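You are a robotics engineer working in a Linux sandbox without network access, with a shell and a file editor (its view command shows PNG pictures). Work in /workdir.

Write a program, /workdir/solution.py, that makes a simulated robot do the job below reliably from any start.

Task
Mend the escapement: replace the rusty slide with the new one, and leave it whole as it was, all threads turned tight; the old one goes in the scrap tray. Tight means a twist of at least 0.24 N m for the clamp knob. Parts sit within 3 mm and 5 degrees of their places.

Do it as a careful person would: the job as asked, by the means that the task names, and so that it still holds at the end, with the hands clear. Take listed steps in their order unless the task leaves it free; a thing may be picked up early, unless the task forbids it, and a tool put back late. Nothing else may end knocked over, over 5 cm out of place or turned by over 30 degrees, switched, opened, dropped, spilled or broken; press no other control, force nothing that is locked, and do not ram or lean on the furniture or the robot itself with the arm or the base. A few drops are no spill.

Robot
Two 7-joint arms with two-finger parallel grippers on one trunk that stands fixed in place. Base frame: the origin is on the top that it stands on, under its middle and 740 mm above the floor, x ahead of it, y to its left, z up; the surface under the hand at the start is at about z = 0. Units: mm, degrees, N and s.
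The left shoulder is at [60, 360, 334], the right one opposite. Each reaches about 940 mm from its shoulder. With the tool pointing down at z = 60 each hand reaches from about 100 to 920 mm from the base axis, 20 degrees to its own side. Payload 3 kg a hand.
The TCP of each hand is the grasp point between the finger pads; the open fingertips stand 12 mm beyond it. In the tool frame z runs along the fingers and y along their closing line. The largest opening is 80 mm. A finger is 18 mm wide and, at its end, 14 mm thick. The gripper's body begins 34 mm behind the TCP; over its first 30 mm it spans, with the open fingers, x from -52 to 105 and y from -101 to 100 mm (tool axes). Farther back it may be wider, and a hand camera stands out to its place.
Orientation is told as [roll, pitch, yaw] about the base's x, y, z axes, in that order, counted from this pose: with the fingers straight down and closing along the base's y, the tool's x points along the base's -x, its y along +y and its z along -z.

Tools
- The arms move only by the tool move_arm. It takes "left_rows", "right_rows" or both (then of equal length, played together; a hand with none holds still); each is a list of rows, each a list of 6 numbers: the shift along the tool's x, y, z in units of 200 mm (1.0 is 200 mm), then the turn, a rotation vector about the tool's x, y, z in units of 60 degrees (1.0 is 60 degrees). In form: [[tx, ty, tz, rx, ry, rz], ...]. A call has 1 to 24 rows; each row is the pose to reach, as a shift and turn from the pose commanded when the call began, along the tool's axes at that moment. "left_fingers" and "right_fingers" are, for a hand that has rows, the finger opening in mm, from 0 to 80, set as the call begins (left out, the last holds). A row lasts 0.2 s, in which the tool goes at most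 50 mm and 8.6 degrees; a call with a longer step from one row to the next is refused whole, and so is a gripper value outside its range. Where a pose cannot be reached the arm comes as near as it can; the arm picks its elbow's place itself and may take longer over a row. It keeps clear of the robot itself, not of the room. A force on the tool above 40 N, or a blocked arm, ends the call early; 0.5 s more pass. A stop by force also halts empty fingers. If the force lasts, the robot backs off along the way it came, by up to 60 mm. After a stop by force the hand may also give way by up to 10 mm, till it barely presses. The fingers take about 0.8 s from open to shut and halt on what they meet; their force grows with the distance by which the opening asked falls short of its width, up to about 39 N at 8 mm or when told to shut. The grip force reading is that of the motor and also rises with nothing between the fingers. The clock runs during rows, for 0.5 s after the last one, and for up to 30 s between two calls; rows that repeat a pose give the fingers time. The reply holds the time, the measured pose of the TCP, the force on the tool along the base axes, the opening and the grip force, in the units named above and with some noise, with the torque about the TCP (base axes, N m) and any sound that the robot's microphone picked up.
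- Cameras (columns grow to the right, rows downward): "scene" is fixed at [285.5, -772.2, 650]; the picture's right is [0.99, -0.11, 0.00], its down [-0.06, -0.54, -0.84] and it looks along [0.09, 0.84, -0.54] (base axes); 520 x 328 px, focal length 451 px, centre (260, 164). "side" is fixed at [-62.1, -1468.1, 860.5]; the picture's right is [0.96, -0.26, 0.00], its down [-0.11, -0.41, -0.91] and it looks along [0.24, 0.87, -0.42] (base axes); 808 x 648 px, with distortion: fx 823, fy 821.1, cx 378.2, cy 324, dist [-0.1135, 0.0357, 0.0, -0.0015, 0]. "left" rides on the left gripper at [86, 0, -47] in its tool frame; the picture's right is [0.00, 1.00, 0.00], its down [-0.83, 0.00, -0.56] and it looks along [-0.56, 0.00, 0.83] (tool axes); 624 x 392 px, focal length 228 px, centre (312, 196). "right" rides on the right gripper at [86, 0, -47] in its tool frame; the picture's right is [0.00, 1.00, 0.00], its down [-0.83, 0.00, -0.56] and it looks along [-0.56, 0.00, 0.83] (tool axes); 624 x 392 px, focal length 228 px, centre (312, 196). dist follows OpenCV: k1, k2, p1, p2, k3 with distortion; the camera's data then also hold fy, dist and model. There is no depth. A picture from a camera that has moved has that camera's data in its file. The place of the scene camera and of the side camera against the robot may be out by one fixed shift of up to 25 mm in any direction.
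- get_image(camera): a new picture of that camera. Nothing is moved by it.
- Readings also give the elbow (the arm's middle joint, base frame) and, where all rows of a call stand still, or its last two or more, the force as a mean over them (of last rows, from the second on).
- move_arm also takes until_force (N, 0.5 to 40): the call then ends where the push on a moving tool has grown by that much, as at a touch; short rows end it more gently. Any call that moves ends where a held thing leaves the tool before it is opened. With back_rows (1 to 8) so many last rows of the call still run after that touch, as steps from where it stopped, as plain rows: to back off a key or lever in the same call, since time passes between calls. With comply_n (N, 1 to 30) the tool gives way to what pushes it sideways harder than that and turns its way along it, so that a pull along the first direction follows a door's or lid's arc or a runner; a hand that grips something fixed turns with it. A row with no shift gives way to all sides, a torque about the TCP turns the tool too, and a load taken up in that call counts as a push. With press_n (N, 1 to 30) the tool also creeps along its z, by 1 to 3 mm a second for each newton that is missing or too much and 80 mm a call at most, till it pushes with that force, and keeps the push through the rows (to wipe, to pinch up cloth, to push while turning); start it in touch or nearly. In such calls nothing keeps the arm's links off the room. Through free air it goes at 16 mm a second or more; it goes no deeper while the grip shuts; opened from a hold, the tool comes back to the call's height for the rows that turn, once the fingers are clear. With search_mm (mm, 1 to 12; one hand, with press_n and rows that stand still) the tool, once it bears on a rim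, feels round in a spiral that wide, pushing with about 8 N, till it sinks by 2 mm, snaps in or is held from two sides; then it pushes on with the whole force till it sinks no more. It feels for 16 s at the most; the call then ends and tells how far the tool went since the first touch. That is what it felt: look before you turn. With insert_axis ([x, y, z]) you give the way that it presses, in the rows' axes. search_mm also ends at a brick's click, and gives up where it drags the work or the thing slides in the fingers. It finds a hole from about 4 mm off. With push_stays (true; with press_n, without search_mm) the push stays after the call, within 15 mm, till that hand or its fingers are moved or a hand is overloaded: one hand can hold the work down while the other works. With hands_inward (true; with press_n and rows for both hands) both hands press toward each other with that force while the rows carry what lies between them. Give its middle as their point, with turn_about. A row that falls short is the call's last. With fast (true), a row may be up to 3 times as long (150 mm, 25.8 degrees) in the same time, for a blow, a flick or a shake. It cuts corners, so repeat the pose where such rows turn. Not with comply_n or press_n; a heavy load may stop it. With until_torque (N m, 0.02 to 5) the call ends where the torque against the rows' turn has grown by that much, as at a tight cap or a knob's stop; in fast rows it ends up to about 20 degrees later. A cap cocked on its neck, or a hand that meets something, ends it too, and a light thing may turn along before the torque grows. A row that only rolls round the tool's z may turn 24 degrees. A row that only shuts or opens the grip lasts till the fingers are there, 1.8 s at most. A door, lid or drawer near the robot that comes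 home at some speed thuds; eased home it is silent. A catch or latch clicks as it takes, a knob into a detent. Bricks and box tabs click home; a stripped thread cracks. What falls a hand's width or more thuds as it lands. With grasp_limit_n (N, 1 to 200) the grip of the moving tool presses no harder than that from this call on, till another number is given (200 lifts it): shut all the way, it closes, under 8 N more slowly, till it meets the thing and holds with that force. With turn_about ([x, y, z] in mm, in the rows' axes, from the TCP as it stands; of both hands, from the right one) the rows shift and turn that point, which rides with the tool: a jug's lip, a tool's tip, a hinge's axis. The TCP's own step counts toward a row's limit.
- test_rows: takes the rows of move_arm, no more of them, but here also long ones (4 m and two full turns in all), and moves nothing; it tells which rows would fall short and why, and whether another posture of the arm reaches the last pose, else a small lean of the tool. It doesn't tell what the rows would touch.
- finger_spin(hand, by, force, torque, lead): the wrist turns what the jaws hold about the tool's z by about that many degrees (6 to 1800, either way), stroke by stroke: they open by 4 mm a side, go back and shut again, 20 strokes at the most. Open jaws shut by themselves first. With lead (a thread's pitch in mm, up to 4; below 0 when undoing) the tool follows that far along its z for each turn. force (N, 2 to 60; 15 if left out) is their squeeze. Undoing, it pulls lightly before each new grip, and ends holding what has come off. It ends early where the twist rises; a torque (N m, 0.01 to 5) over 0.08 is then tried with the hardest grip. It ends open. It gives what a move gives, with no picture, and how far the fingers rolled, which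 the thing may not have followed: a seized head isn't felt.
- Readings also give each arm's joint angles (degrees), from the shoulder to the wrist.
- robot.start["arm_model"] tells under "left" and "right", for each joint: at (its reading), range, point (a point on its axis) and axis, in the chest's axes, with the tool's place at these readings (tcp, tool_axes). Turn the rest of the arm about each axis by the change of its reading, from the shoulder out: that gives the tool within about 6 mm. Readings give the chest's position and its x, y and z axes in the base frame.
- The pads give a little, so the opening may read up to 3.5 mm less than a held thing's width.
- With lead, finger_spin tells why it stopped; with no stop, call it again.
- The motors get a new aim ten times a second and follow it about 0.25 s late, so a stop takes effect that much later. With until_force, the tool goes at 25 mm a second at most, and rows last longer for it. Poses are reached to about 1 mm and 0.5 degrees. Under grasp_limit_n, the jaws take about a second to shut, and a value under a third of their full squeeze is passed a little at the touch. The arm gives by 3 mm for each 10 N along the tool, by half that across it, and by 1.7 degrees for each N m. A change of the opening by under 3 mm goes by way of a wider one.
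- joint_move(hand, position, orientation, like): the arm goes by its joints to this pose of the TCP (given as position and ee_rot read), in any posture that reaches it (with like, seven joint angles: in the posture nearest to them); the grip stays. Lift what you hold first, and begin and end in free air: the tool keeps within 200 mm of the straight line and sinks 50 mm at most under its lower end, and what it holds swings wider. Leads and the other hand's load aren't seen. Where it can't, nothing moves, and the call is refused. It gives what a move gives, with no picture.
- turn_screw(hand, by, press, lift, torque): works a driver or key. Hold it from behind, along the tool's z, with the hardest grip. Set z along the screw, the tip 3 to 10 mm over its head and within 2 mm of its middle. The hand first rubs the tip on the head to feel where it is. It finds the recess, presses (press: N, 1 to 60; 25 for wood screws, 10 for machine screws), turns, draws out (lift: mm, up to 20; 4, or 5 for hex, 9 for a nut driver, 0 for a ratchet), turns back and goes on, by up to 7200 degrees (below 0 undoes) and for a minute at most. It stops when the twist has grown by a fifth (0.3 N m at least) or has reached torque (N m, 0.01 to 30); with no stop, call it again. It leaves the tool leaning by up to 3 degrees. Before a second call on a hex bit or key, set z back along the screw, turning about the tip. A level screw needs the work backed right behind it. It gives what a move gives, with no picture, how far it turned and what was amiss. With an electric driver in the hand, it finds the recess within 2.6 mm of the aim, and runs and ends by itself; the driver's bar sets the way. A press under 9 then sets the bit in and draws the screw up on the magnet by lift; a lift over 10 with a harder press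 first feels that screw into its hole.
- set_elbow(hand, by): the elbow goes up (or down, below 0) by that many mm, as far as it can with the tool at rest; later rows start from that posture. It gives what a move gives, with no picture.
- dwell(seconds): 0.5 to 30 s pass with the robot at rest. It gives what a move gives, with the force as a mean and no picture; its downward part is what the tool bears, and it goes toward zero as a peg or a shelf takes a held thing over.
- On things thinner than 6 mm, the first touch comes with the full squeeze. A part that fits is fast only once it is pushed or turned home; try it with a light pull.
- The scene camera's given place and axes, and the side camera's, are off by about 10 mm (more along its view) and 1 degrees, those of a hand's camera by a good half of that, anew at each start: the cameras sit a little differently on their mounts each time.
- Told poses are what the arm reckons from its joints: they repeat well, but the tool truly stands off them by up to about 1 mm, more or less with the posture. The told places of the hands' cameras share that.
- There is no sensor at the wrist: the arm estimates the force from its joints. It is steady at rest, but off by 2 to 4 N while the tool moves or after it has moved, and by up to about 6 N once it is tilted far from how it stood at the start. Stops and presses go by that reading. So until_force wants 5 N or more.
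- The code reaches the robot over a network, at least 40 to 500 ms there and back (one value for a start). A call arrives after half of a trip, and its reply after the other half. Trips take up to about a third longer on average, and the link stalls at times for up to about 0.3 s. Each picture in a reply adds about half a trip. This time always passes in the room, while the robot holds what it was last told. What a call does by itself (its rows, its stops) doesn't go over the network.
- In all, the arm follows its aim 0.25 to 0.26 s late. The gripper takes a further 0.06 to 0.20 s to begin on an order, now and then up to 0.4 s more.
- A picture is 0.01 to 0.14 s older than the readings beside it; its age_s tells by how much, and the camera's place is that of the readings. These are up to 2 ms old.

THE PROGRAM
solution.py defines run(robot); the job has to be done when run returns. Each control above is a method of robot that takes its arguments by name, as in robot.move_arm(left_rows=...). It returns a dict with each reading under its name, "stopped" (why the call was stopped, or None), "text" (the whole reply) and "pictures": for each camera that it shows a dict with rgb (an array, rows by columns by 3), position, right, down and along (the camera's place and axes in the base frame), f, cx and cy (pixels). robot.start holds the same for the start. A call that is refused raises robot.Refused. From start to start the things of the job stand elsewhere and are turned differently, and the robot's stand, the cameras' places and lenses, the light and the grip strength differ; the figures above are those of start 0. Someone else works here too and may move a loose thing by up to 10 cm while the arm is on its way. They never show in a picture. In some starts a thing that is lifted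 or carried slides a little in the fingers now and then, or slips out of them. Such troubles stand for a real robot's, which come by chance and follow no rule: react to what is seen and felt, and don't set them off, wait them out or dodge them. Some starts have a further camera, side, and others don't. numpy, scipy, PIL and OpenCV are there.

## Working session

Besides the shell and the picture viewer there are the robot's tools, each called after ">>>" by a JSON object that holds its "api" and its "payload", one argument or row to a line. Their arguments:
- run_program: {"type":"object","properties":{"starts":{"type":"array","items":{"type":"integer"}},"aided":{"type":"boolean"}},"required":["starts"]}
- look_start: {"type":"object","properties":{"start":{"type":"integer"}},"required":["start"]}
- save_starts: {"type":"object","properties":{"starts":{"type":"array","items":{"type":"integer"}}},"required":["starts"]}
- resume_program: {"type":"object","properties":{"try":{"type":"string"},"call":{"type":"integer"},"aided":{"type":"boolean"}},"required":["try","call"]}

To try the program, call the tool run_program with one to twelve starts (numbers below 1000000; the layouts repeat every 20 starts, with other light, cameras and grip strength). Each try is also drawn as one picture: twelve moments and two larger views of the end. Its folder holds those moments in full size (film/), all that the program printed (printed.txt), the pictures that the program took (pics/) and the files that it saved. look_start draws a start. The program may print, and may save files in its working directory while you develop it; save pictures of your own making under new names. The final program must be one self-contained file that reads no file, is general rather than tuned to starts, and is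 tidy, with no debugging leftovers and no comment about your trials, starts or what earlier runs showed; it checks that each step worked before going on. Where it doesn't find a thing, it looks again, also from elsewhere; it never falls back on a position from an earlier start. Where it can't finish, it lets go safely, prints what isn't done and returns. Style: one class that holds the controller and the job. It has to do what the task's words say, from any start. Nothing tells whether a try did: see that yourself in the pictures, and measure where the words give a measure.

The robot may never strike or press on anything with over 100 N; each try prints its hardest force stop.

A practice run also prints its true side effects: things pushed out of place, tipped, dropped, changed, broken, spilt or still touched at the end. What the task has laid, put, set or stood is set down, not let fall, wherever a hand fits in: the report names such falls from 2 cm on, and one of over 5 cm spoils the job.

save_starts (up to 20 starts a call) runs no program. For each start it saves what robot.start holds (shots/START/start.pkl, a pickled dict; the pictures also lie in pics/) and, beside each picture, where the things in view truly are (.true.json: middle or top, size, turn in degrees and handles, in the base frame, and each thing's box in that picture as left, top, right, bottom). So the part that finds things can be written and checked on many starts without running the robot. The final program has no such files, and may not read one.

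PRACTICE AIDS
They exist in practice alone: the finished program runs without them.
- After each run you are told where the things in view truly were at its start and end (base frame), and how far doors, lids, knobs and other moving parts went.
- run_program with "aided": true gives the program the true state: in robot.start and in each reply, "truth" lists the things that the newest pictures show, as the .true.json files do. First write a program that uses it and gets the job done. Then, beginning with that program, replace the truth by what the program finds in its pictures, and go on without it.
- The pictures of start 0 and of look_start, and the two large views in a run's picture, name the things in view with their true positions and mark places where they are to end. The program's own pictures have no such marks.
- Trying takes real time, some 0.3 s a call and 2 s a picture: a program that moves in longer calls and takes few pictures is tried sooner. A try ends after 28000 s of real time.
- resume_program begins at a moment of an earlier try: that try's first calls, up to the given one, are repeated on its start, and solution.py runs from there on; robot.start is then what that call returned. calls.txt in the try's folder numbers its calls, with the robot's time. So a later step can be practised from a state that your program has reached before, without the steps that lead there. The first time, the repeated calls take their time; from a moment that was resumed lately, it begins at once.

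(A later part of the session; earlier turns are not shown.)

```bash
cd /workdir; sed -n 460,880p dev/job.py
```

```text
    def back_project(self, view, pixels, height):
        camera = self.camera(view)
        rays = np.c_[(pixels - view.centre) / view.focal, np.ones(len(pixels))] @ camera[:3, :3].T
        return camera[:3, 3] + rays * ((height - camera[2, 3]) / np.minimum(rays[:, 2], -0.05))[:, None]

    def sample(self, view, image, points):
        return ndimage.map_coordinates(np.float32(image), self.project(view, points).T[::-1], order=1)

    @staticmethod
    def within(view, pixels):
        return ((pixels > 2) & (pixels < np.subtract(view.grey.shape[::-1], 3))).all(-1)

    def blobs(self, view, colour):
        """The outer edge of each patch of a colour, to a fraction of a pixel."""
        if colour not in view.blobs:
            mask, strength = view.colours[colour]
            mask = cv2.morphologyEx(mask.astype(np.uint8), cv2.MORPH_CLOSE, np.ones((3, 3), np.uint8))
            across = np.linspace(-2.5, 2.5, 11)
            view.blobs[colour] = []
            for contour in cv2.findContours(mask, cv2.RETR_EXTERNAL, cv2.CHAIN_APPROX_NONE)[0]:
                if cv2.contourArea(contour) < 25:
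                    continue
                edge = ndimage.gaussian_filter1d(contour[:, 0].astype(float), 1.5, axis=0, mode='wrap')
                normal = (np.roll(edge, -1, 0) - np.roll(edge, 1, 0))[:, ::-1] * (-1, 1)
                normal /= norm(normal, axis=1, keepdims=True) + 1e-6
                for _ in range(2):
                    line = edge[:, None] + across[:, None] * normal[:, None]
                    level = ndimage.map_coordinates(strength, [line[..., 1], line[..., 0]], order=1, mode='nearest')
                    fall = level[:, :1] - level[:, -1:]
                    inside = np.clip((level - level[:, -1:]) / np.maximum(fall, 1), 0, 1)
                    edge = edge + normal * np.clip((inside.sum(1, keepdims=True) - 5.5) / 2, -1.2, 1.2)
                clear = (fall[:, 0] > 4) & self.within(view, edge)
                if clear.sum() > 10:
                    view.blobs[colour].append(edge[clear])
        return view.blobs[colour]

    def off_outline(self, view, pieces, pose, pixels):
        """How far pixels lie outside the silhouette of a solid; below zero, inside it."""
        distances = []
        for piece in pieces:
            corners = self.project(view, placed(pose, piece))
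            corners = corners[cv2.convexHull(corners.astype(np.float32), returnPoints=False)[:, 0]]
            normals = (np.roll(corners, -1, 0) - corners)[:, ::-1] * (1, -1)
            normals /= norm(normals, axis=1, keepdims=True) + 1e-9
            distances.append((pixels @ normals.T - (corners * normals).sum(1)).max(1))
        return np.min(distances, axis=0)

    def support(self, part, view, pose, grain=0.7):
        """The share of the part's outline that the picture bears out; some of it may lie beyond the picture's edge."""
        pieces = SOLIDS[part][part.colour]
        edges = np.vstack([np.empty((0, 2)), *self.blobs(view, part.colour)])
        hull = cv2.convexHull(self.project(view, placed(pose, np.vstack(pieces))).astype(np.float32))[:, 0]
        sides = np.roll(hull, 1, 0) - hull
        shown = self.within(view, hull + np.linspace(0, 1, 10)[:, None, None] * sides).mean(0)
        length = max(abs(sides).max(1) @ shown, 0.6 * abs(sides).max(1).sum())
        return (abs(self.off_outline(view, pieces, pose, edges)) < max(1.3, grain)).sum() / length

    def fit(self, part, views, guess, freedom, reach=25.0, grain=0.7, axes=np.eye(3), calibrate=False):
        """Moves a pose until the part's outline meets the coloured edges within reach (pixels).

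        Returns the pose and its support. With calibrate, the camera's place on the hand is fitted too.
        """
        pivot = frame(*placed(guess, (0, 0, part.middle)))
        pivot[:3, :3] = axes
        from_pivot = inv(pivot) @ guess
        marks = []
        for view in views:
            for colour, pieces in SOLIDS[part].items():
                edges = np.vstack([np.empty((0, 2)), *self.blobs(view, colour)])
                marks.append((view, pieces, edges[abs(self.off_outline(view, pieces, guess, edges)) < reach]))
        spread = np.r_[freedom, (8, 8, 8, 0.6, 0.6, 0.6) if calibrate else np.zeros(6)]
        free = spread > 0

        def adopt(values):
            change = np.zeros(12)
            change[free] = values * spread[free]
            if calibrate:
                self.camera_error[views[0].hand] = motion(change[6:])
            return pivot @ motion(change[:6]) @ from_pivot

        def misfit(values, scale):
            pose = adopt(values)
            gaps = np.concatenate([self.off_outline(view, pieces, pose, edges) for view, pieces, edges in marks])
            return np.r_[0.5 * gaps / np.hypot(1, gaps / scale), values]

        values = np.zeros(free.sum())
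        for scale in np.geomspace(reach / 2, grain, 4):
            values = least_squares(misfit, values, args=(scale,), xtol=1e-4, ftol=1e-4, max_nfev=25).x
        pose = adopt(values)
        return pose, np.mean([self.support(part, view, pose, grain) for view in views])

    def patches(self, part, views, top):
        """The middles and headings of bodies of the part's colour and about its size that all views show."""
        grid = np.mgrid[0:790:6.0, -900:900:6.0, 3:top:6.0]
        points, inside = grid.reshape(3, -1).T, np.ones(grid[0].size, bool)
        for view in views:
            mask = np.zeros(view.grey.shape, np.uint8)
            for edge in self.blobs(view, part.colour):
                cv2.fillConvexPoly(mask, cv2.convexHull(np.int32(edge + 0.5)), 1)
            inside[inside] = self.sample(view, mask, points[inside]) > 0.4
        labels = ndimage.label(inside.reshape(grid[0].shape))[0].ravel()
        shares = np.bincount(labels) * 6 ** 3 / np.prod(part.size)
        for label in np.argsort(-shares)[1:9]:
            body = points[labels == label]
            on_leaflet = (norm((self.leaflet - body.mean(0))[:, :2], axis=1) < 6).any()
            if 0.12 < shares[label] < 15 and not on_leaflet and body[:, 0].mean() < self.wall:
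                _, sides, yaw = cv2.minAreaRect(np.float32(body[:, :2]))
                yield frame(*body.mean(0), yaw + 90 * (sides[0] < sides[1]))

    def spot(self, part, views, freedom=LYING, grain=2.5):
        """Searches whole pictures for a part; its pose, or None."""
        turns = [(0, 0, 0)] + [(0, 0, 30)] * (part is KNOB)
        if freedom == FREE:
            turns += [(90, 0, 0), (0, 90, 0), (45, 0, 0), (-45, 0, 0), (0, 35, 0), (0, -35, 0)]
            turns += [(-90, 0, 0), (0, -90, 0), (180, 0, 0)] * (part is KNOB)
        best, best_score = None, 0.4 if freedom == FREE else WELL_SEEN
        for patch in self.patches(part, views, part.size[2] if freedom == LYING else 125):
            guess = levelled(patch, 0 if freedom == LYING else patch[2, 3] - part.middle)
            for turn in turns:
                pose, support = self.fit(part, views, guess @ turned(part, turn), freedom, 15, grain)
                pose, likeness = self.oriented(part, views, pose, freedom == FREE)
                if support + likeness > best_score:
                    best, best_score = pose, support + likeness
        return best

    def markings(self, part, view, pose, play=4):
        """How well a slide's slot, hole and notch show on the face of it that is up; above zero, they do."""
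        x, y = np.mgrid[-34:35:2, -10:11:2]
        cut = ((abs(x) < 12) & (abs(y) < 5)) | (np.hypot(x + 28, y) < 4) | ((abs(x - 26) < 3) & (y > 7))
        pattern = cut.ravel() - cut.mean()
        face = np.c_[x.ravel(), y.ravel(), np.full(x.size, 20 * (pose[2, 2] > 0))]
        shifts = play * np.mgrid[-1:1:5j, -1:1:5j, -1:1:3j].reshape(3, -1).T
        points = np.vstack([placed(pose @ frame(dx, dy, 0, yaw), face) for dx, dy, yaw in shifts])
        level = self.sample(view, view.colours[part.colour][1], points).reshape(-1, *x.shape)
        faint = (level / np.maximum(level.max(2, keepdims=True), 1)).reshape(len(shifts), -1)
        return (-faint @ pattern / (norm(pattern) * faint.std(1) * x.size ** 0.5 + 1e-6)).max() - 0.45

    def oriented(self, part, views, pose, overturned=False):
        """Of the poses that share an outline, the one that the part has, and how far its looks speak for it."""
        if part is KNOB:
            collar = placed(pose, np.c_[ring(np.r_[0:360:60], 6), np.full(6, 4)])
            shown = np.mean([self.sample(view, view.colours['brass'][0], collar) for view in views])
            return pose, (shown - 0.5) * (tilt(pose) > 45)
        turns = [(0, 0, 0), (0, 0, 180)] + [(180, 0, 0), (0, 180, 0)] * overturned
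        twins = [pose @ turned(part, turn) for turn in turns]
        if part is NEW_SLIDE and abs(pose[2, 2]) > 0.6:
            scores = [np.mean([self.markings(part, view, twin) for view in views]) for twin in twins]
            return twins[np.argmax(scores)], max(scores)
        last = {**self.places, **self.missing}.get(part, pose)
        return max(twins, key=lambda twin: (part is not NEW_SLIDE and twin[2, 2] > 0,
                                            np.trace(twin[:3, :3].T @ last[:3, :3]))), 0.0

    def textured_points(self, views):
        """Points in space, from three pictures taken side by side."""
        def window(image):
            return cv2.blur(image, (7, 7))

        details = [cv2.Sobel(np.log(view.grey), cv2.CV_32F, 1, 0, scale=1 / 8) for view in views]
        energy = window(details[0] ** 2) + 1e-4
        corners = views[0].centre + np.array(rectangle(200, 120))
        eye = self.camera(views[0])[2, 3]
        heights = eye - 1 / np.linspace(1 / (eye + 15), 1 / (eye - 230), 100)
        matches = np.ones((len(heights), *energy.shape), np.float32)
        for match, height in zip(matches, heights):
            plane = self.back_project(views[0], corners, height)
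            for view, detail in zip(views[1:], details[1:]):
                warp = cv2.getPerspectiveTransform(np.float32(self.project(view, plane)), np.float32(corners))
                other = cv2.warpPerspective(detail, warp, energy.shape[::-1])
                np.minimum(match, 2 * window(details[0] * other) / (energy + window(other ** 2)), out=match)
        level, best = matches.argmax(0), matches.max(0)
        rival = np.zeros_like(best)
        for index, match in enumerate(matches):
            rival = np.maximum(rival, match * (abs(level - index) > 4))
        sure = (best > 0.6) & (rival < best - 0.2)
        return self.back_project(views[0], np.argwhere(sure)[:, ::-1], heights[level[sure]])

    def map_leaflet(self, views):
        """Finds the leaflet as the largest steep plane and notes the room that it takes."""
        points = self.textured_points(views)
        beside = abs(placed(inv(self.seat['right']), points)[:, 1]) > 70
        points = points[(points[:, 2] > 35) & (points[:, 0] < self.wall - 20) & beside]
        if len(points) < 200:
            return
        design, face = np.c_[points[:, :2], np.ones(len(points))], np.zeros(len(points), bool)
        for trio in np.random.default_rng(0).integers(len(points), size=(300, 3)):
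            plane = np.linalg.lstsq(design[trio], points[trio, 2], rcond=None)[0]
            on_plane = abs(design @ plane - points[:, 2]) < 4 * np.hypot(1, norm(plane[:2]))
            if 0.8 < norm(plane[:2]) < 8 and on_plane.sum() > face.sum():
                face = on_plane
        if face.sum() < 200:
            return
        plane = np.linalg.lstsq(design[face], points[face, 2], rcond=None)[0]
        slope = norm(plane[:2])
        foot = frame(yaw=np.degrees(np.arctan2(plane[1], plane[0]))) @ frame(-plane[2] / slope)
        depth, width, height = LEAFLET_SIZE
        along = np.sort(placed(inv(foot), points[face])[:, 1])
        near_end = np.percentile(max(np.split(along, np.flatnonzero(np.diff(along) > 80) + 1), key=len), 0.5) - 8
        tent = roof(-4, depth, near_end, near_end + width, 0)
        tent[:, 2] = np.minimum((tent[:, 0] + 8) * slope, height)
        self.leaflet = placed(foot, tent)

    def find_wall(self, views):
        """Notes how far ahead the long blue rail begins that runs along the wall."""
        edges = [self.back_project(view, edge, 0) for view in views for edge in self.blobs(view, 'blue')]
        self.wall = min((np.percentile(edge[:, 0], 20) for edge in edges if np.ptp(edge[:, 1]) > 300), default=np.inf)

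    def overview(self, hand, x, y):
        """Three pictures from high above, side by side; the middle one first."""
        self.turn_to(hand, frame(x, y))
        views = []
        for shift in (-90, 0, 90):
            self.travel(hand, frame(x, y + shift, 380) @ GAZE, fingers=80)
            views.append(self.look(hand))
        return [views[1], views[0], views[2]]

    def close_views(self, hand, middle):
        """Pictures of a point from three sides, as far as the hand can take them."""
        obstacles, views = self.obstacles(robot=True), []
        for x, y in middle[:2] + ring(np.r_[0:360:120], 65):
            options = []
            for yaw in range(0, 360, 45):
                for height in (135, 200):
                    goal = frame(x, y, middle[2] + height, yaw) @ frame(65) @ GAZE
                    ease = self.comfort(hand, goal, obstacles, 80)
                    if ease > MARGIN:
                        merit = ease - abs(self.wrist_turn(hand, goal)[0]) / 5 - height / 2
                        options.append(SimpleNamespace(merit=merit, hand=hand, goal=goal, above=0))
            stand = self.best_in_reach(options)
            if stand:
                self.travel(hand, stand.goal, fingers=80)
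                views.append(self.look(hand))
        return views

    def locate(self, part):
        """Finds a missing part, however it lies: first from high above, then from close by."""
        freedom, last = LYING if part is TRAY else FREE, self.missing[part][:2, 3]
        for lookout in sorted(LOOKOUTS, key=lambda stand: norm(last - stand[1:]) + 200 * self.at_rest(stand[0])):
            views = self.overview(*lookout)
            self.refresh_places(views)
            rough = self.spot(part, views, freedom)
            for hand in sorted(HANDS, key=self.at_rest) if rough is not None else ():
                views = self.close_views(hand, placed(rough, (0, 0, part.middle)))
                pose = self.spot(part, views, freedom, grain=0.7) if len(views) > 1 else None
                if pose is None:
                    continue
                flat, support = self.fit(part, views, settled(part, pose), LEVEL, reach=8)
                leeway = 0.05 if part is COVER else 0.2     # the outline of a slide is less sharp
                if support > np.mean([self.support(part, view, pose) for view in views]) - leeway:
                    pose = flat
                del self.missing[part]
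                if self.in_seat(hand, part, pose):
                    self.fitted.add(part)
                else:
                    self.places[part] = levelled(pose) if stands(pose) else pose
                return
        raise RuntimeError(f'the {part.name} was not found')

    def refresh_places(self, views):
        """Notes where things stand that have been pushed or moved since they were last seen."""
        for part, last in self.places.items():
            pose = self.spot(part, views) if stands(last) else None
            if pose is not None and norm((pose - last)[:2, 3]) > 7:
                self.places[part] = pose

    def in_seat(self, hand, part, pose):
        """Whether this pose is the part's place in the escapement; for the knob, anywhere on the thread."""
        off = inv(raised(self.seat[hand], part.seat + part.middle)) @ pose @ frame(z=part.middle)
        if part is KNOB:
            return norm(off[:2, 3]) < 4 and tilt(pose) < 15 and -4 < off[2, 3] < THREAD_START + 3 - part.seat
        return norm(off[:2, 3]) < 6 and abs(off[2, 3]) < (4.5 if part is COVER else 6) and norm(off[1:3, 0]) < 0.09

    def look_again(self, hand, part):
        """Notes the place of a loose thing afresh; it has to be near the last one."""
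        view, last = self.look(hand), self.places[part]
        pose, support = self.fit(part, [view], last, LYING)
        if stands(last):
            pose, likeness = self.oriented(part, [view], pose)
            support += min(likeness, 0)
            elsewhere = self.spot(part, [view]) if support < WELL_SEEN else None
            if elsewhere is not None:
                pose, support = elsewhere, WELL_SEEN
        elif support < WELL_SEEN:
            pose, support = last, self.support(part, view, last, 4)
        if support < HALF_SEEN:
            self.missing[part] = self.places.pop(part)
            raise RuntimeError(f'the {part.name} is not where it was')
        self.places[part] = pose
        change = step_between(last, pose)
        if norm(change[:3]) > 8 or norm(change[3:]) > (31 if part is KNOB else 8):
            raise RuntimeError(f'the {part.name} has moved')

    def calibrate(self, hand, seat):
        """Finds the camera's true place on the hand, and the seat, from views all round the cover."""
        self.turn_to(hand, seat)
        side = 1 if hand == 'left' else -1
        views, mounts = [], []
        for height, turn in ((190, 90), (125, 90), (125, -85), (125, 0)):
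            self.travel(hand, seat @ frame(z=height, yaw=FITTING_TURN[hand] + side * turn) @ DOWN, fingers=80)
            views.append(self.look(hand))
            mounts.append(inv(self.tcp(hand)) @ views[-1].told)
        self.mount[hand] = np.mean(mounts, axis=0)
        cover, support = self.fit(COVER, views, raised(seat, COVER.seat), LYING, reach=50, calibrate=True)
        if support < WELL_SEEN:
            raise RuntimeError(f'the {hand} camera could not be calibrated on the cover')
        self.seat[hand] = raised(cover, -COVER.seat)
        return views

    def find_seat(self, views):
        """The seat frame, roughly: from the knob, the cover under it and the caps on the cylinder."""
        knob = self.spot(KNOB, views, LEVEL)
        if knob is None:
            return None
        guess = frame(*knob[:2, 3], knob[2, 3] - KNOB.seat + COVER.seat)
        cover, support = max((self.fit(COVER, views, guess @ frame(yaw=yaw), LEVEL, reach=15)
                              for yaw in range(0, 180, 30)), key=lambda fit: fit[1])
        if support < WELL_SEEN:
            return None
        caps = np.vstack([CYLINDER_CAPS + (x, y, -COVER.seat) for x, y in ring(np.r_[0:360:60], 2)])
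        cover = max((cover, cover @ frame(yaw=180)), key=lambda end: sum(
            self.sample(view, view.colours['blue'][1], placed(end, caps)).sum() for view in views))
        return frame(*cover[:2, 3], 0, heading(cover))

    def survey(self):
        """Finds the escapement, the leaflet, the tray and the new slide."""
        for lookout in LOOKOUTS[:4]:
            views = self.overview(*lookout)
            seat = self.find_seat(views)
            if seat is not None:
                break
        else:
            raise RuntimeError('the escapement was not found')
        self.calibrate('right', seat)
        self.find_wall(views)
        self.map_leaflet(views)
        for part in (TRAY, NEW_SLIDE):
            for some in (views, views[:2], views[::2]):
                pose = self.spot(part, some)
                if pose is not None:
                    self.places[part] = pose
                    break
            else:
                self.missing[part] = seat
        self.calibrate('left', self.seat['right'])

    # ---------------------------------------------------------------- holding

    @staticmethod
    def grip(part, turn=0.0):
        """The hand's pose in the frame of an upright part that it holds."""
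        return frame(z=part.grip, yaw=turn) @ DOWN

    def close_on(self, hand, part, hold, width, force=200.0):
        """Shuts the fingers on a part; hold is the pose that it will have in the tool frame."""
        self.set_fingers(hand, 0, force)
        self.held = SimpleNamespace(hand=hand, part=part, pose=hold, width=width, opening=min(width + 14, 80))
        self.feel_hold()

    def holds(self):
        return abs(self.state[self.held.hand + '_opening'] - self.held.width) < 5.5

    def feel_hold(self):
        if not self.holds():
            raise RuntimeError(f'the {self.held.part.name} is not between the fingers')

    def see_hold(self):
        """Measures how the part sits in the fingers; tells whether it could be made out."""
        self.feel_hold()
        held = self.held
        view = self.look(held.hand)
        tool = view.told @ inv(self.mount[held.hand])
        freedom = np.add(HELD, (0, 0, 0, 0, 0, 20 * (held.part is KNOB)))
        best, best_support = None, (WELL_SEEN + HALF_SEEN) / 2
        for shift, sunk, lean in ((0, 0, 0), (0, 8, 0), (10, 0, 0), (-10, 0, 0), (0, 5, 15), (0, 5, -15)):
            guess = tool @ motion([shift, 0, sunk, 0, lean, 0]) @ held.pose
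            pose, support = self.fit(held.part, [view], guess, freedom, axes=tool[:3, :3])
            if support > best_support:
                best, best_support = pose, support
            if best_support > 0.8:
                break
        if best is not None:
            held.pose = inv(tool) @ best
        return best is not None

    def let_go(self):
        held, self.held = self.held, None
        self.set_fingers(held.hand, held.opening)

    def suits(self, hand, part, hold):
        """Whether a part that is held like this can be taken straight to where it belongs."""
        if part is OLD_SLIDE:
            return hand == 'right'
        if part is KNOB:
            return hand == 'left' and tilt(DOWN @ hold) < 15
        error = step_between(self.grip(part, FITTING_TURN[hand]), inv(hold))
        return norm(error[3:]) < 13 and abs(error[0]) < 15

    @staticmethod
    def landing(part, hold):
        """The hand's pose in which a part that is held like this lies over the origin, as upright as can be."""
        across = round(hold[1, 2])
        faces = [hold[:3, 2]]
        if across or part is OLD_SLIDE:
            faces += [-hold[:3, 2], hold[:3, 1], -hold[:3, 1]]
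        x, _, z = min(faces, key=lambda face: face[2])
        lean = np.clip(np.degrees(np.arctan2(x, -z)), *LEAN)
        topple = -20 * across * (part is COVER)
        tool = DOWN @ motion([0, 0, 0, topple, 0, 0]) @ motion([0, 0, 0, 0, lean, 0])
        corners = placed(tool @ hold, CORNERS[part])
        return frame(*-corners.mean(0)[:2], -corners[:, 2].min()) @ tool

    @staticmethod
    def headroom(pose, opening):
        """How much lower the hand could be before it came too near the table."""
        tips = [(x, y, 12) for x, y in rectangle(18, opening + 28)]
        return min(placed(pose, tips)[:, 2].min() - 1.5, placed(pose, HAND_CORNERS)[:, 2].min() - 4)

    # ---------------------------------------------------------------- taking and laying down

    def square_grips(self, part):
        """The hand's poses with the pads flat on two sides of a loose part: with its width there, and a merit."""
```

```bash
cd /workdir; sed -n 880,1320p dev/job.py
```

```text
        """The hand's poses with the pads flat on two sides of a loose part: with its width there, and a merit."""
        place, depth = self.places[part], part.middle - part.grip
        if part is not KNOB:
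            sides = [(line, width, part.middle) for line, width in zip(place[:3, :3].T, part.size) if width < 80]
        elif place[2, 2] > 0.8:
            sides = [(place[:3, :2] @ line, 36, part.middle) for line in ring(np.r_[90:270:60], 1)]
        elif place[2, 2] < -0.8:    # upside down, it is taken by its collar
            sides = [(place[:3, :2] @ line, 18, -2) for line in ring(np.r_[0:180:30], 1)]
        else:
            sides = [(np.cross(place[:3, 2], (0, 0, 1)) / norm(place[:2, 2]), 36, part.middle), (place[:3, 2], 30, 15)]
        for (line, width, middle), sense, shift in product(sides, (1, -1), (0, 20, -20)):
            x, y, z = sense * line
            if abs(z) > 0.6 or (shift and (part is KNOB or width == part.size[0])):
                continue
            start = frame(*placed(place, (shift, 0, middle)), np.degrees(np.arctan2(-x, y)))
            start = start @ motion([0, 0, 0, np.degrees(np.arcsin(z)), 0, 0]) @ DOWN
            x, _, z = start[:3, :3].T @ place[:3, 2]
            for lean in {round(np.clip(np.degrees(np.arctan2(-x, -z)), *LEAN)), -26, -20, 0, 20, 40, 50}:
                pose = start @ motion([0, 0, 0, 0, lean, 0]) @ frame(z=depth)
                if placed(inv(pose) @ place, CORNERS[part])[:, 2].min() > -28:
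                    yield pose, width, -abs(lean) / 4 - abs(shift) / 3 - width / 4

    def choose_grip(self, part):
        """The best way to take a loose part. If need be, the fingers come a little askew and square it as they shut."""
        place, obstacles, options = self.places[part], self.obstacles(part, robot=True), []
        for (pose, width, merit), (roll, skew) in product(self.square_grips(part), ASKEW):
            opening = width + 14 + abs(skew) / 2
            goal = pose @ motion([0, 0, 0, roll, 0, skew])
            lift = max(-self.headroom(goal, opening), 0)
            goal, hold = raised(goal, lift), inv(raised(pose, lift)) @ place
            if lift > 5 or (opening > 80 and (roll or skew)):
                continue
            merit -= abs(roll) / 2 + abs(skew) / 3 + 2 * lift
            if part is not OLD_SLIDE:
                laid = self.landing(part, hold) @ hold
                merit -= 3 * tilt(laid) + tilt(settled(part, laid))
            for hand in HANDS:
                ease = self.comfort(hand, goal, obstacles, min(opening, 80))
                if ease >= 0:
                    bonus = (min(ease, 10) + ease / 3 + 40 * self.suits(hand, part, hold) - 3 * self.at_rest(hand)
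                             - abs(self.wrist_turn(hand, goal)[0]) / 60)
                    options.append(SimpleNamespace(merit=merit + bonus, hand=hand, goal=goal, above=LOOK_HEIGHT,
                                                   hold=hold, width=width, opening=min(opening, 80)))
        return self.best_in_reach(options)

    def ways_out(self, part, place, obstacles):
        """The ways to slide a part over free table to where it is easier to take, pushing it or resting on it."""
        half, corners = np.divide(part.size, 2), placed(place, CORNERS[part])
        middle, low, top = corners.mean(0), corners[:, 2].min(), corners[:, 2].max()
        kerbs = obstacles[obstacles[:, 2] > low + 3] * (1, 1, 0) + middle * (0, 0, 1)
        tall = obstacles[obstacles[:, 2] > 25, :2]
        for way, length in product(ring(np.r_[0:360:15], 1), (30, 70, 120, 180)):
            passed = (frame(*way * far) @ place @ frame(z=half[2]) for far in np.linspace(15, length, 10))
            if any((abs(placed(inv(pose), kerbs)) < half).all(1).any() for pose in passed):
                continue
            end = frame(*way * length) @ levelled(place)
            ease = max(self.comfort(hand, end @ self.grip(part, turn), obstacles, 60)
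                       for hand, turn in product(HANDS, (0, 180)))
            room = min(norm(tall - middle[:2] - way * length, axis=1).min(), 110)
            merit = 60 * (ease > 0) + ease + room - length / 10
            behind = middle[:2] + way * (((corners - middle)[:, :2] @ way).min() - 22)
            yield merit, frame(*behind, low + 4), way * (length + 15), 0
            yield merit - 30, frame(*middle[:2], top), way * length, 2

    def shove_out(self, part):
        """Slides a part that is hemmed in toward the open, with the shut fingertips."""
        place = self.missing[part] = self.places.pop(part)
        obstacles, options = self.obstacles(robot=True), []
        for merit, tip, shift, press in sorted(self.ways_out(part, place, obstacles), key=lambda way: -way[0]):
            for hand, yaw, lean in product(HANDS, range(0, 360, 15), (0, 12, 25, 50)):
                goal = tip @ frame(yaw=yaw) @ DOWN @ motion([0, 0, 0, 0, lean, 0]) @ frame(lean / 6, 0, -12)
                if self.headroom(goal, 0) >= 0 and all(
                        self.comfort(hand, frame(*shift * i / 3) @ goal, obstacles, 0) >= 0 for i in range(4)):
                    options.append(SimpleNamespace(merit=merit - lean / 10, hand=hand, goal=goal, above=LOOK_HEIGHT,
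                                                   shift=shift, press=press))
            if len(options) > 10:
                break
        shove = self.best_in_reach(options)
        if shove is None:
            raise RuntimeError(f'no hand can get at the {part.name}')
        hand = shove.hand
        self.travel(hand, raised(shove.goal, LOOK_HEIGHT), fingers=0)
        self.feel(hand, shove.goal, beyond=3 * shove.press, force=6)
        start = raised(self.aim[hand], -shove.press)
        self.move(hand, start, frame(*shove.shift) @ start, stride=5.0, until_force=20)
        self.rise(hand, 150)

    def pick_up(self, part):
        """Takes a loose part, looking at it twice on the way down."""
        grip = self.choose_grip(part)
        if grip is None:
            self.shove_out(part)
            raise RuntimeError(f'the {part.name} was hemmed in')
        hand, on_part = grip.hand, inv(self.places[part]) @ grip.goal
        self.travel(hand, raised(grip.goal, LOOK_HEIGHT), fingers=grip.opening)
        self.look_again(hand, part)
        self.descend(hand, raised(self.places[part] @ on_part, 28))
        self.look_again(hand, part)
        self.go(hand, raised(self.places[part] @ on_part, 26))
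        self.descend(hand, self.places[part] @ on_part)
        del self.places[part]
        self.close_on(hand, part, grip.hold, grip.width)
        self.draw_clear()

    def lift_off(self, part):
        """Takes a part out of the escapement with the right hand, as deep in the fingers as there is room for."""
        grip = frame(z=max(OVER_RAILS - part.seat, 7.5), yaw=FITTING_TURN['right']) @ DOWN
        goal = raised(self.seat['right'], part.seat) @ grip
        self.turn_to('right', goal)
        self.travel('right', raised(goal, 110 - goal[2, 3]), fingers=part.size[1] + 14)
        self.go('right', raised(goal, 26), stride=20.0)
        self.descend('right', goal)
        if part is COVER:
            cover, support = self.fit(COVER, [self.look('right')], raised(self.seat['right'], COVER.seat), LYING)
            if support > WELL_SEEN:
                self.seat['right'] = raised(cover, -COVER.seat)
        self.fitted.remove(part)
        self.close_on('right', part, inv(grip), part.size[1])
        self.draw_clear()

    def draw_clear(self):
        """Lifts the held part gently straight up, off whatever is round it; one that is caught is let go."""
        hand, part = self.held.hand, self.held.part
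        here = self.aim[hand]
        top = raised(here, max(self.free_height(hand, here, self.obstacles()) - here[2, 3], 15))
        for _ in range(2):
            stopped = self.move(hand, top, stride=5.0, until_force=20)
            self.feel_hold()
            if not stopped or self.stalled:
                return
        self.write_off()
        raise RuntimeError(f'the {part.name} is caught')

    def write_off(self):
        """Opens the hand, and notes that its part has to be looked for."""
        self.fitted.discard(self.held.part)
        self.missing[self.held.part] = self.tcp(self.held.hand) @ self.held.pose
        self.let_go()

    def landings(self, spots, obstacles):
        """Those of these level frames at which the hand has room to lay its part down."""
        held = self.held
        landing = self.landing(held.part, held.pose)
        for spot in spots:
            goal = spot @ landing
            ease = self.comfort(held.hand, goal, obstacles, held.opening, loaded=True)
            if ease >= 0:
                merit = 8 * ease - abs(self.wrist_turn(held.hand, goal)[0]) / 2
                yield SimpleNamespace(merit=merit, hand=held.hand, goal=goal, above=45, spot=spot)

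    def carry_over(self, options):
        """Brings the held part over the best of these landings; returns its frame."""
        landing = self.best_in_reach(options)
        if landing is None:
            raise RuntimeError(f'there is no place in reach for the {self.held.part.name}')
        self.travel(landing.hand, raised(landing.goal, landing.above))
        return landing.spot

    def put_down(self, spot):
        """Sets the held part down by touch and looks how it lies; one that has had to tip over is missing."""
        held = self.held
        self.see_hold()
        goal = spot @ self.landing(held.part, held.pose)
        spare = min(self.headroom(goal, held.opening) - spot[2, 3], 10)
        self.go(held.hand, raised(goal, max(22, 10 - spare)), stride=25.0)
        if not self.feel(held.hand, raised(goal, max(-spare, 0)), max(spare, 0), force=7) and spare == 10:
            raise RuntimeError(f'nothing was felt under the {held.part.name}')
        self.feel_hold()
        self.write_off()
        self.rise(held.hand, goal[2, 3] + LOOK_HEIGHT)
        if tilt(goal @ held.pose) < 12:
            self.places[held.part] = levelled(self.missing.pop(held.part), spot[2, 3])
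            self.look_again(held.hand, held.part)

    def set_aside(self):
        """Lays the held part on a free spot from which a hand can take it on."""
        hand, part, hold = self.held.hand, self.held.part, self.held.pose
        obstacles = self.obstacles(robot=True)
        takers = {KNOB: [('left', turn) for turn in (0, 120, 240)], OLD_SLIDE: [('right', 0), ('right', 180)]}
        spots = [frame(x, y, 0, heading(self.seat[hand]) + yaw)
                 for x, y in np.mgrid[240:610:30, -420:70:30].reshape(2, -1).T for yaw in range(0, 360, 45)
                 if self.polar('right', frame(x, y))[0] > 250 and norm(obstacles[:, :2] - (x, y), axis=1).min() > 70]
        options = []
        for option in self.landings(spots, obstacles):
            place = levelled(option.goal @ hold)
            ease = max(self.comfort(taker, place @ self.grip(part, turn), obstacles, 60)
                       for taker, turn in takers.get(part, FITTING_TURN.items()))
            way = norm((option.goal - self.aim[hand])[:2, 3]) + norm((place - self.seat[hand])[:2, 3])
            option.merit += 8 * ease - way
            options.append(option)
        self.put_down(self.carry_over(options))

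    # ---------------------------------------------------------------- fitting

    def is_down(self, height):
        """Whether the underside of the held part has come down to this height."""
        self.feel_hold()
        return (self.tcp(self.held.hand) @ self.held.pose)[2, 3] < height + 2.5

    def insert(self, seat):
        """Lowers the held part over the stud until its underside is at this height, or the fingers are at the rails."""
        hand, part = self.held.hand, self.held.part
        self.travel(hand, raised(self.seat[hand], STUD_TOP + 20) @ self.grip(part, FITTING_TURN[hand]))
        for _ in range(3):
            if not (self.see_hold() and self.suits(hand, part, self.held.pose)):
                raise RuntimeError(f'the {part.name} does not sit well in the fingers')
            hold = self.held.pose
            if part is KNOB:
                hold = hold @ frame(yaw=-heading(DOWN @ hold))
            goal = self.seat[hand] @ inv(hold)
            for gap in (9, 4):
                self.go(hand, raised(goal, STUD_TOP + gap), stride=10.0)
            depth = max(seat, OVER_RAILS - goal[2, 3])
            self.feel(hand, raised(goal, depth), beyond=min(goal[2, 3] + depth - OVER_RAILS, 6), stride=2.3)
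            for searches_left in (3, 2, 1, 0):
                if self.is_down(depth) or (self.see_hold() and self.is_down(depth)):
                    return
                if searches_left:
                    self.play(hand, [self.aim[hand]] * 2, press_n=10, search_mm=4)
                    self.aim[hand] = self.tcp(hand)
            self.draw_clear()
        raise RuntimeError(f'the {part.name} does not go in')

    def check_seated(self, hand, part):
        view, seat = self.look(hand), raised(self.seat[hand], part.seat)
        if part is NEW_SLIDE:
            seated = self.markings(part, view, seat, 2) > 0
        else:
            pose, support = self.fit(part, [view], seat, (5, 5, 5, 2, 2, 20))
            error = step_between(seat, pose)
            seated = support > HALF_SEEN and norm(error[:3]) < 4.5 and norm(error[3:]) < 4
        if not seated:
            self.fitted.remove(part)
            self.missing[part] = seat
            raise RuntimeError(f'the {part.name} is not seen in its place')

    # ---------------------------------------------------------------- the knob

    def over_stud(self, height, turn):
        """The left hand's pose on a knob that stands at this height."""
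        return raised(self.seat['left'], height) @ self.grip(KNOB, turn)

    def roll(self, turn, lead=0.0, swing=23.0, **options):
        """Turns the left hand about the stud to this yaw, rising by the lead for each full turn."""
        here = inv(self.over_stud(0, 0) @ DOWN) @ self.aim['left']
        angle = turn - heading(here)
        shares = np.linspace(0, angle, int(abs(angle) / swing) + 2)[1:]
        return self.play('left', [self.over_stud(here[2, 3] + lead * share / 360, heading(here) + share)
                                  for share in shares], **options)

    def see_knob(self):
        """The height and the yaw of the knob on the stud."""
        view, seat = self.look('left'), self.seat['left']
        fits = [self.fit(KNOB, [view], seat @ frame(z=THREAD_START - 3, yaw=yaw), (1, 1, 10, 0, 0, 30))
                for yaw in (-20, 0, 20)]
        pose, support = max(fits, key=lambda fit: fit[1])
        if support < HALF_SEEN or pose[2, 3] > THREAD_START + 4:
            self.fitted.remove(KNOB)
            self.missing[KNOB] = pose
            raise RuntimeError('the clamp knob is not seen on its thread')
        return pose[2, 3], heading(inv(seat) @ pose)

    def come_to_knob(self):
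        self.turn_to('left', self.seat['left'])
        self.travel('left', self.over_stud(103, 0), fingers=KNOB.size[1] + 14)
        self.descend('left', self.over_stud(self.see_knob()[0], 0))

    def grip_knob(self, turn, force=200.0):
        """Turns the open hand to about this yaw and shuts it on two flats; returns the knob's height and the yaw."""
        self.roll(turn)
        height, lobes = self.see_knob()
        turn += (lobes - turn + 30) % 60 - 30
        self.go('left', self.over_stud(height, turn), swing=15.0, stride=15.0)
        self.close_on('left', KNOB, inv(self.grip(KNOB)), KNOB.size[1], force)
        return height, turn

    def knob_is_free(self):
        """Tries the held knob with a light pull."""
        start, height = self.aim['left'], self.tcp('left')[2, 3]
        self.move('left', raised(start, 4.5))
        if self.tcp('left')[2, 3] > height + 3:
            return True
        self.move('left', start)
        return False

    def unscrew_knob(self):
        self.come_to_knob()
        turn = STROKE[0]
        for _ in range(24):
            height, turn = self.grip_knob(turn)
            self.roll(turn + 180, THREAD_PITCH)
            if height > THREAD_START - 3 and self.knob_is_free():
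                self.fitted.remove(KNOB)
                self.draw_clear()
                return
            self.let_go()
            turn = STROKE[0] + (turn - STROKE[0] + 30) % 60 - 30
        raise RuntimeError('the clamp knob does not come off')

    def tighten_knob(self):
        """Runs the knob down with a light grip, then turns it slowly until the twist is felt three times running."""
        self.come_to_knob()
        turn, stops = STROKE[1], 0
        for _ in range(30):
            height, turn = self.grip_knob(turn, force=200.0 if stops else 20.0)
            if stops:
                stopped = self.roll(turn - 70, THREAD_PITCH, swing=3.0, until_torque=TIGHT)
            else:
                stopped = self.roll(turn - 180, THREAD_PITCH + 2 * (height > THREAD_START - 1), until_torque=0.2)
            self.let_go()
            stops = stops + 1 if stopped else 0
            if stops >= 4 and height < KNOB.seat + 2:
                return
            turn = STROKE[1] + (turn - STROKE[1] + 30) % 60 - 30
        raise RuntimeError('the clamp knob does not come tight')

    # ---------------------------------------------------------------- the job

    def in_tray(self):
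        """Whether the rusty slide lies in the scrap tray."""
        if OLD_SLIDE not in self.places or TRAY not in self.places:
            return False
        corners = placed(inv(self.places[TRAY]) @ self.places[OLD_SLIDE], CORNERS[OLD_SLIDE])
        return (abs(corners).max(0) < (75, 55, 35)).all()

    def scrap_old_slide(self):
        """Lays the rusty slide in the tray. If it has fallen in, it stays as it lies only where no hand can take it."""
        self.scrapped = self.in_tray()
        if OLD_SLIDE in self.fitted:
            self.lift_off(OLD_SLIDE)
        else:
            self.pick_up(OLD_SLIDE)
        self.scrapped = False
        if not self.suits(self.held.hand, OLD_SLIDE, self.held.pose):
            return
        spots = [frame(x, y, TRAY_FLOOR, yaw) for x, y, yaw in np.mgrid[-20:21:10, -6:7:6, 0:360:30].reshape(3, -1).T]
        tray = self.places[TRAY]
        spot = inv(tray) @ self.carry_over(self.landings([tray @ spot for spot in spots], self.obstacles(robot=True)))
        self.look_again('right', TRAY)
        self.scrapped = True
        self.put_down(self.places[TRAY] @ spot)

    def fit_in(self, part):
        self.pick_up(part)
        hand = self.held.hand
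        if not self.suits(hand, part, self.held.pose):
            return
        self.insert(THREAD_START if part is KNOB else part.seat)
        self.let_go()
        self.fitted.add(part)
        self.rise(hand, 130)
        if part is not KNOB:
            self.check_seated(hand, part)

    def finish(self):
        self.tighten_knob()
        self.rise('left', 130)
        self.check_seated('left', COVER)
        self.tight = True

    def to_do(self):
        """What is left of the job, in its order."""
        scrapped, stack = self.scrapped and self.in_tray(), [NEW_SLIDE, COVER, KNOB]
        while scrapped and stack and stack[0] in self.fitted:
            del stack[0]
        return ([('take off', part) for part in stack[::-1] if part in self.fitted]
                + [('scrap', OLD_SLIDE)] * (not scrapped)
                + [('fit', part) for part in stack]
                + [('tighten', KNOB)] * (not self.tight))

    def advance(self):
        """Does the next thing that the state of the job calls for."""
        self.choice = self.stalled = None
        action, part = self.to_do()[0]
        astray = [other for other, place in self.places.items() if other not in (part, OLD_SLIDE) and not stands(place)]
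        if len(self.seat) < 2:
            self.survey()
        elif self.held:
            self.set_aside()
        elif self.missing:
            self.locate(next(iter(self.missing)))
        elif astray:
            self.pick_up(astray[0])
        elif action == 'take off' and part is KNOB:
            self.unscrew_knob()
        elif action == 'take off':
            self.lift_off(part)
        elif action == 'scrap':
            self.scrap_old_slide()
        elif action == 'fit':
            self.fit_in(part)
        else:
            self.finish()

    def recover(self):
        """Gets the hands clear after a step that went wrong; a part that is still held stays in the hand."""
        self.failed += [self.choice] * bool(self.choice)
        if self.held and (self.held.part in self.fitted or not self.holds()):
            self.write_off()
        if self.held:
            self.draw_clear()
        else:
            for hand in HANDS:
                self.attempt(self.rise, hand, 150)
            if self.stalled:
                hand, middle = self.stalled, self.seat.get('right', frame(350))
                self.move(hand, *self.route(hand, frame(*(middle - self.aim[hand])[:2, 3]) @ self.aim[hand]))
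                self.swing(hand, self.polar(hand, middle)[1])

    def withdraw(self):
        """Lowers what is held until it rests, lets go of it and takes the hands away."""
        if self.held:
            self.feel(self.held.hand, raised(self.aim[self.held.hand], 14 - self.aim[self.held.hand][2, 3]))
            self.write_off()
        for hand in HANDS:
            self.attempt(self.rise, hand, 300)

    def attempt(self, step, *arguments):
        try:
            step(*arguments)
            return True
        except (RuntimeError, ValueError, cv2.error, self.robot.Refused) as trouble:
            print(trouble)
            return False

    def run(self):
        setbacks = 0
        for _ in range(MOST_STEPS):
            if self.to_do() and setbacks < MOST_SETBACKS and not self.attempt(self.advance):
                setbacks += 1
                self.attempt(self.recover)
        self.attempt(self.withdraw)
        left = [f'{action} the {part.name}' for action, part in self.to_do()]
        print('Not done: ' + ', '.join(left) + '.' if left else 'The escapement is mended.')


def run(robot):
    EscapementRepair(robot).run()
```

```bash
cd /workdir; cat dev/t14.py; cat dev/off.py; cat dev/ed.py; cat dev/mk; cat dev/P.py; ls runs | tail -30; ls runs/045_start210 runs/045_start210/pics | head -40
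```

```text
import sys,glob,json,pickle,cv2,numpy as np
sys.path.insert(0,'/workdir/dev')
import job; from job import *
D='/workdir/runs/045_start210/pics'
class R:
    start=pickle.load(open('/workdir/shots/10/start.pkl','rb')); Refused=Exception
    def get_image(s,camera): return {'pictures':{camera:s.pic}}
r=R(); J=EscapementRepair(r)
def V(n):
    f=glob.glob(f'{D}/{n:03d}_*.png')[0]; p=json.load(open(f[:-3]+'json')); p['rgb']=cv2.imread(f)[:,:,::-1]; r.pic=p
    return J.look(f.split('_')[-1][:-4])
ns=sorted(int(f.split('/')[-1].split('_')[0]) for f in glob.glob(D+'/*.png')); ns=[n for n in ns if n]
ov=[V(ns[1]),V(ns[0]),V(ns[2])]
for h,nn in (('right',ns[3:7]),('left',ns[7:11])):
    c,s=J.fit(COVER,[V(n) for n in nn],frame(240,30,63,-90),LYING,reach=50,calibrate=True); J.seat[h]=raised(c,-63); print(h,s)
J.find_wall(ov); J.map_leaflet(ov); print(J.leaflet[[0,-1]].round())
if __name__=='__main__':
  for nn in ((313,311,315),(320,323,326),(333,336,339)):
    vs=[V(n) for n in nn]
    print(nn,[p[:3,3].round() for p in J.patches(OLD_SLIDE,vs,125)])
    L=J.leaflet; J.leaflet=L[:0]
    print('  no leaflet',[p[:3,3].round() for p in J.patches(OLD_SLIDE,vs,125)], J.spot(OLD_SLIDE,vs,FREE,0.7 if nn[0]!=313 else 2.5)[:3,3].round()); J.leaflet=L
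  near=J.leaflet[norm(J.leaflet[:,:2]-(364,171),axis=1)<12]; print(near.round())
"""offline helpers: import job with a fake robot"""
import sys, pickle, numpy as np, cv2
sys.path.insert(0, '/workdir/dev')
from job import *
np.set_printoptions(precision=2, suppress=True, linewidth=200)
class Fake:
    def __init__(s, start): s.start = start; s.pic = None
    def get_image(s, camera): return {'pictures': {camera: s.pic}}
def mk(startpkl='/workdir/shots/0/start.pkl'):
    return EscapementRepair(Fake(pickle.load(open(startpkl, 'rb'))))
def old(J, f, hand):
    d = pickle.load(open(f, 'rb')); J.robot.pic = d['pic']; v = J.look(hand); v.rgb = d['pic']['rgb']; v.d = d; return v
def new(J, f):
    d = pickle.load(open(f, 'rb')); d['pic']['rgb'] = cv2.imdecode(d['png'], 1)[:, :, ::-1]
    J.robot.pic = d['pic']; h = d['hand']; J.camera_error[h] = d['err']; J.mount[h] = d['mount']; J.seat = d['seat']
    v = J.look(h); v.rgb = d['pic']['rgb']; v.d = d; return v
def fmt(a):
    if a is None: return 'None'
    R = a[:3, :3] if a[2, 2] > 0 else a[:3, :3] @ DOWN[:3, :3]
    return '<%.1f %.1f %.1f|%.1f %.1f %.1f>' % (*a[:3, 3], *Rotation.from_matrix(R).as_euler('xyz', degrees=True))
def draw(J, v, part, pose, sc=2):
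    im = cv2.resize(np.ascontiguousarray(v.rgb[:, :, ::-1]), None, fx=sc, fy=sc, interpolation=cv2.INTER_CUBIC)
    for colour, pieces in SOLIDS[part].items():
        for e in J.blobs(v, colour):
            for p in e: cv2.circle(im, tuple(int(t) for t in (p + .5) * sc), 0, (255, 0, 255), -1)
        if pose is not None:
            for q in pieces: cv2.polylines(im, [cv2.convexHull(((J.project(v, placed(pose, q)) + .5) * sc).astype(np.int32))], True, (0, 255, 0), 1)
    return im
def truth(s):
    import json,glob
    T={}
    for f in glob.glob(f'/workdir/shots/{s%20}/pics/*.true.json'):
        d=json.load(open(f))
        for t in (d if isinstance(d,list) else d['things']):
            if 'centre' in t: T[t['name']]=t
    return T
def world(s):
    J=mk(f'/workdir/shots/{s}/start.pkl'); T=truth(s)
    K=frame(*T['cover plate']['centre'][:2],0,-90); J.seat={'right':K,'left':K}
    for p in (TRAY,NEW_SLIDE):
        if p.name in T: J.places[p]=frame(*T[p.name]['centre'][:2],0,T[p.name]['yaw'])
    L=T['leaflet']; F=frame(*L['centre'][:2],0,L['yaw']+90)
    tent=roof(-100,104,-218,222,0); tent[:,2]=np.minimum((tent[:,0]+104)*1.75,270); J.leaflet=placed(F,tent)
    return J
def restore(f):
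    d=pickle.load(open(f,'rb')); s=int(f.split('start')[1].split('/')[0].split('_')[0]); J=mk(f'/workdir/shots/{s%20}/start.pkl')
    P={p.name:p for p in (KNOB,COVER,OLD_SLIDE,NEW_SLIDE,TRAY)}
    J.seat=d['seat']; J.places={P[k]:x for k,x in d['places'].items()}; J.missing={P[k]:x for k,x in d['missing'].items()}
    J.leaflet=d['leaflet']; J.wall=d['wall']; J.fitted={P[k] for k in d['fitted']}; J.camera_error.update(d['errs']); J.mount.update(d['mounts'])
    J.best_in_reach=lambda o:max(o,key=lambda x:x.merit,default=None)
    return J
"""tiny edit helper"""
P='/workdir/dev/job.py'
s=open(P).read()
def rep(a,b,new):
    global s
    i=s.index(a); j=s.index(b,i); s=s[:i]+new+s[j:]
def sub(a,new,n=1):
    global s
    assert s.count(a)==n,(a,s.count(a)); s=s.replace(a,new)
def save(): open(P,'w').write(s); compile(s,P,'exec')
#!/bin/bash
# mk [p max]: dev solution.py; with p, the test rig lets go of carried parts
cd /workdir; cat dev/job.py dev/wrap.py > solution.py; [ -n "$1" ] && echo "_DROP = ($1, $2)" >> solution.py; python3 -c "import ast;ast.parse(open('solution.py').read())"
# P.py run_start cols scale n... : montage of a try's own pictures
import sys,glob,cv2,numpy as np
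d,cols,sc=sys.argv[1],int(sys.argv[2]),float(sys.argv[3]); ims=[]
for n in sys.argv[4:]:
    f=glob.glob(f'/workdir/runs/{d}/pics/{int(n):03d}_*.png')[0]
    im=cv2.resize(cv2.imread(f),None,fx=sc,fy=sc,interpolation=cv2.INTER_CUBIC); cv2.putText(im,f.split('/')[-1],(3,14),0,.5,(0,255,255),1); ims.append(im)
while len(ims)%cols: ims.append(ims[0]*0)
cv2.imwrite('/workdir/v/a.png',np.vstack([np.hstack(ims[i:i+cols]) for i in range(0,len(ims),cols)]))
043_start144
043_start145
043_start146
043_start147
043_start148
043_start149
043_start151
043_start152
043_start153
043_start154
044_start200
044_start201
044_start202
044_start203
044_start204
044_start205
044_start206
044_start207
044_start208
044_start209
045_start210
045_start211
045_start212
045_start213
045_start214
045_start215
045_start216
045_start217
045_start218
045_start219
runs/045_start210:
calls.txt
film
film.png
pics
printed.txt
solution.py

runs/045_start210/pics:
000_left.json
000_left.png
000_right.json
000_right.png
000_scene.json
000_scene.png
000_side.json
000_side.png
005_right.json
005_right.png
007_right.json
007_right.png
009_right.json
009_right.png
014_right.json
014_right.png
016_right.json
016_right.png
020_right.json
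020_right.png
023_right.json
023_right.png
030_left.json
030_left.png
033_left.json
033_left.png
037_left.json
037_left.png
040_left.json
040_left.png
042_left.json
```

```bash
cd /workdir; python3 dev/P.py 045_start210 3 1 313 311 315 320 323 326 333 336 339; python3 dev/t14.py
```

```text
right 0.8146209564716769
left 0.8121033730794474
[[358.  95.   7.]
 [599. 516. 270.]]
(313, 311, 315) [array([354., 155.,  45.])]
  no leaflet [array([354., 155.,  45.])] [356. 174.   9.]
(320, 323, 326) []
  no leaflet [array([365., 170.,  21.])] [375. 171.  14.]
(333, 336, 339) []
  no leaflet [array([365., 170.,  24.])] [374. 170.  15.]
[[363. 159.   7.]
 [364. 167.   7.]
 [365. 175.   7.]
 [372. 166.  20.]
 [372. 174.  20.]]
```

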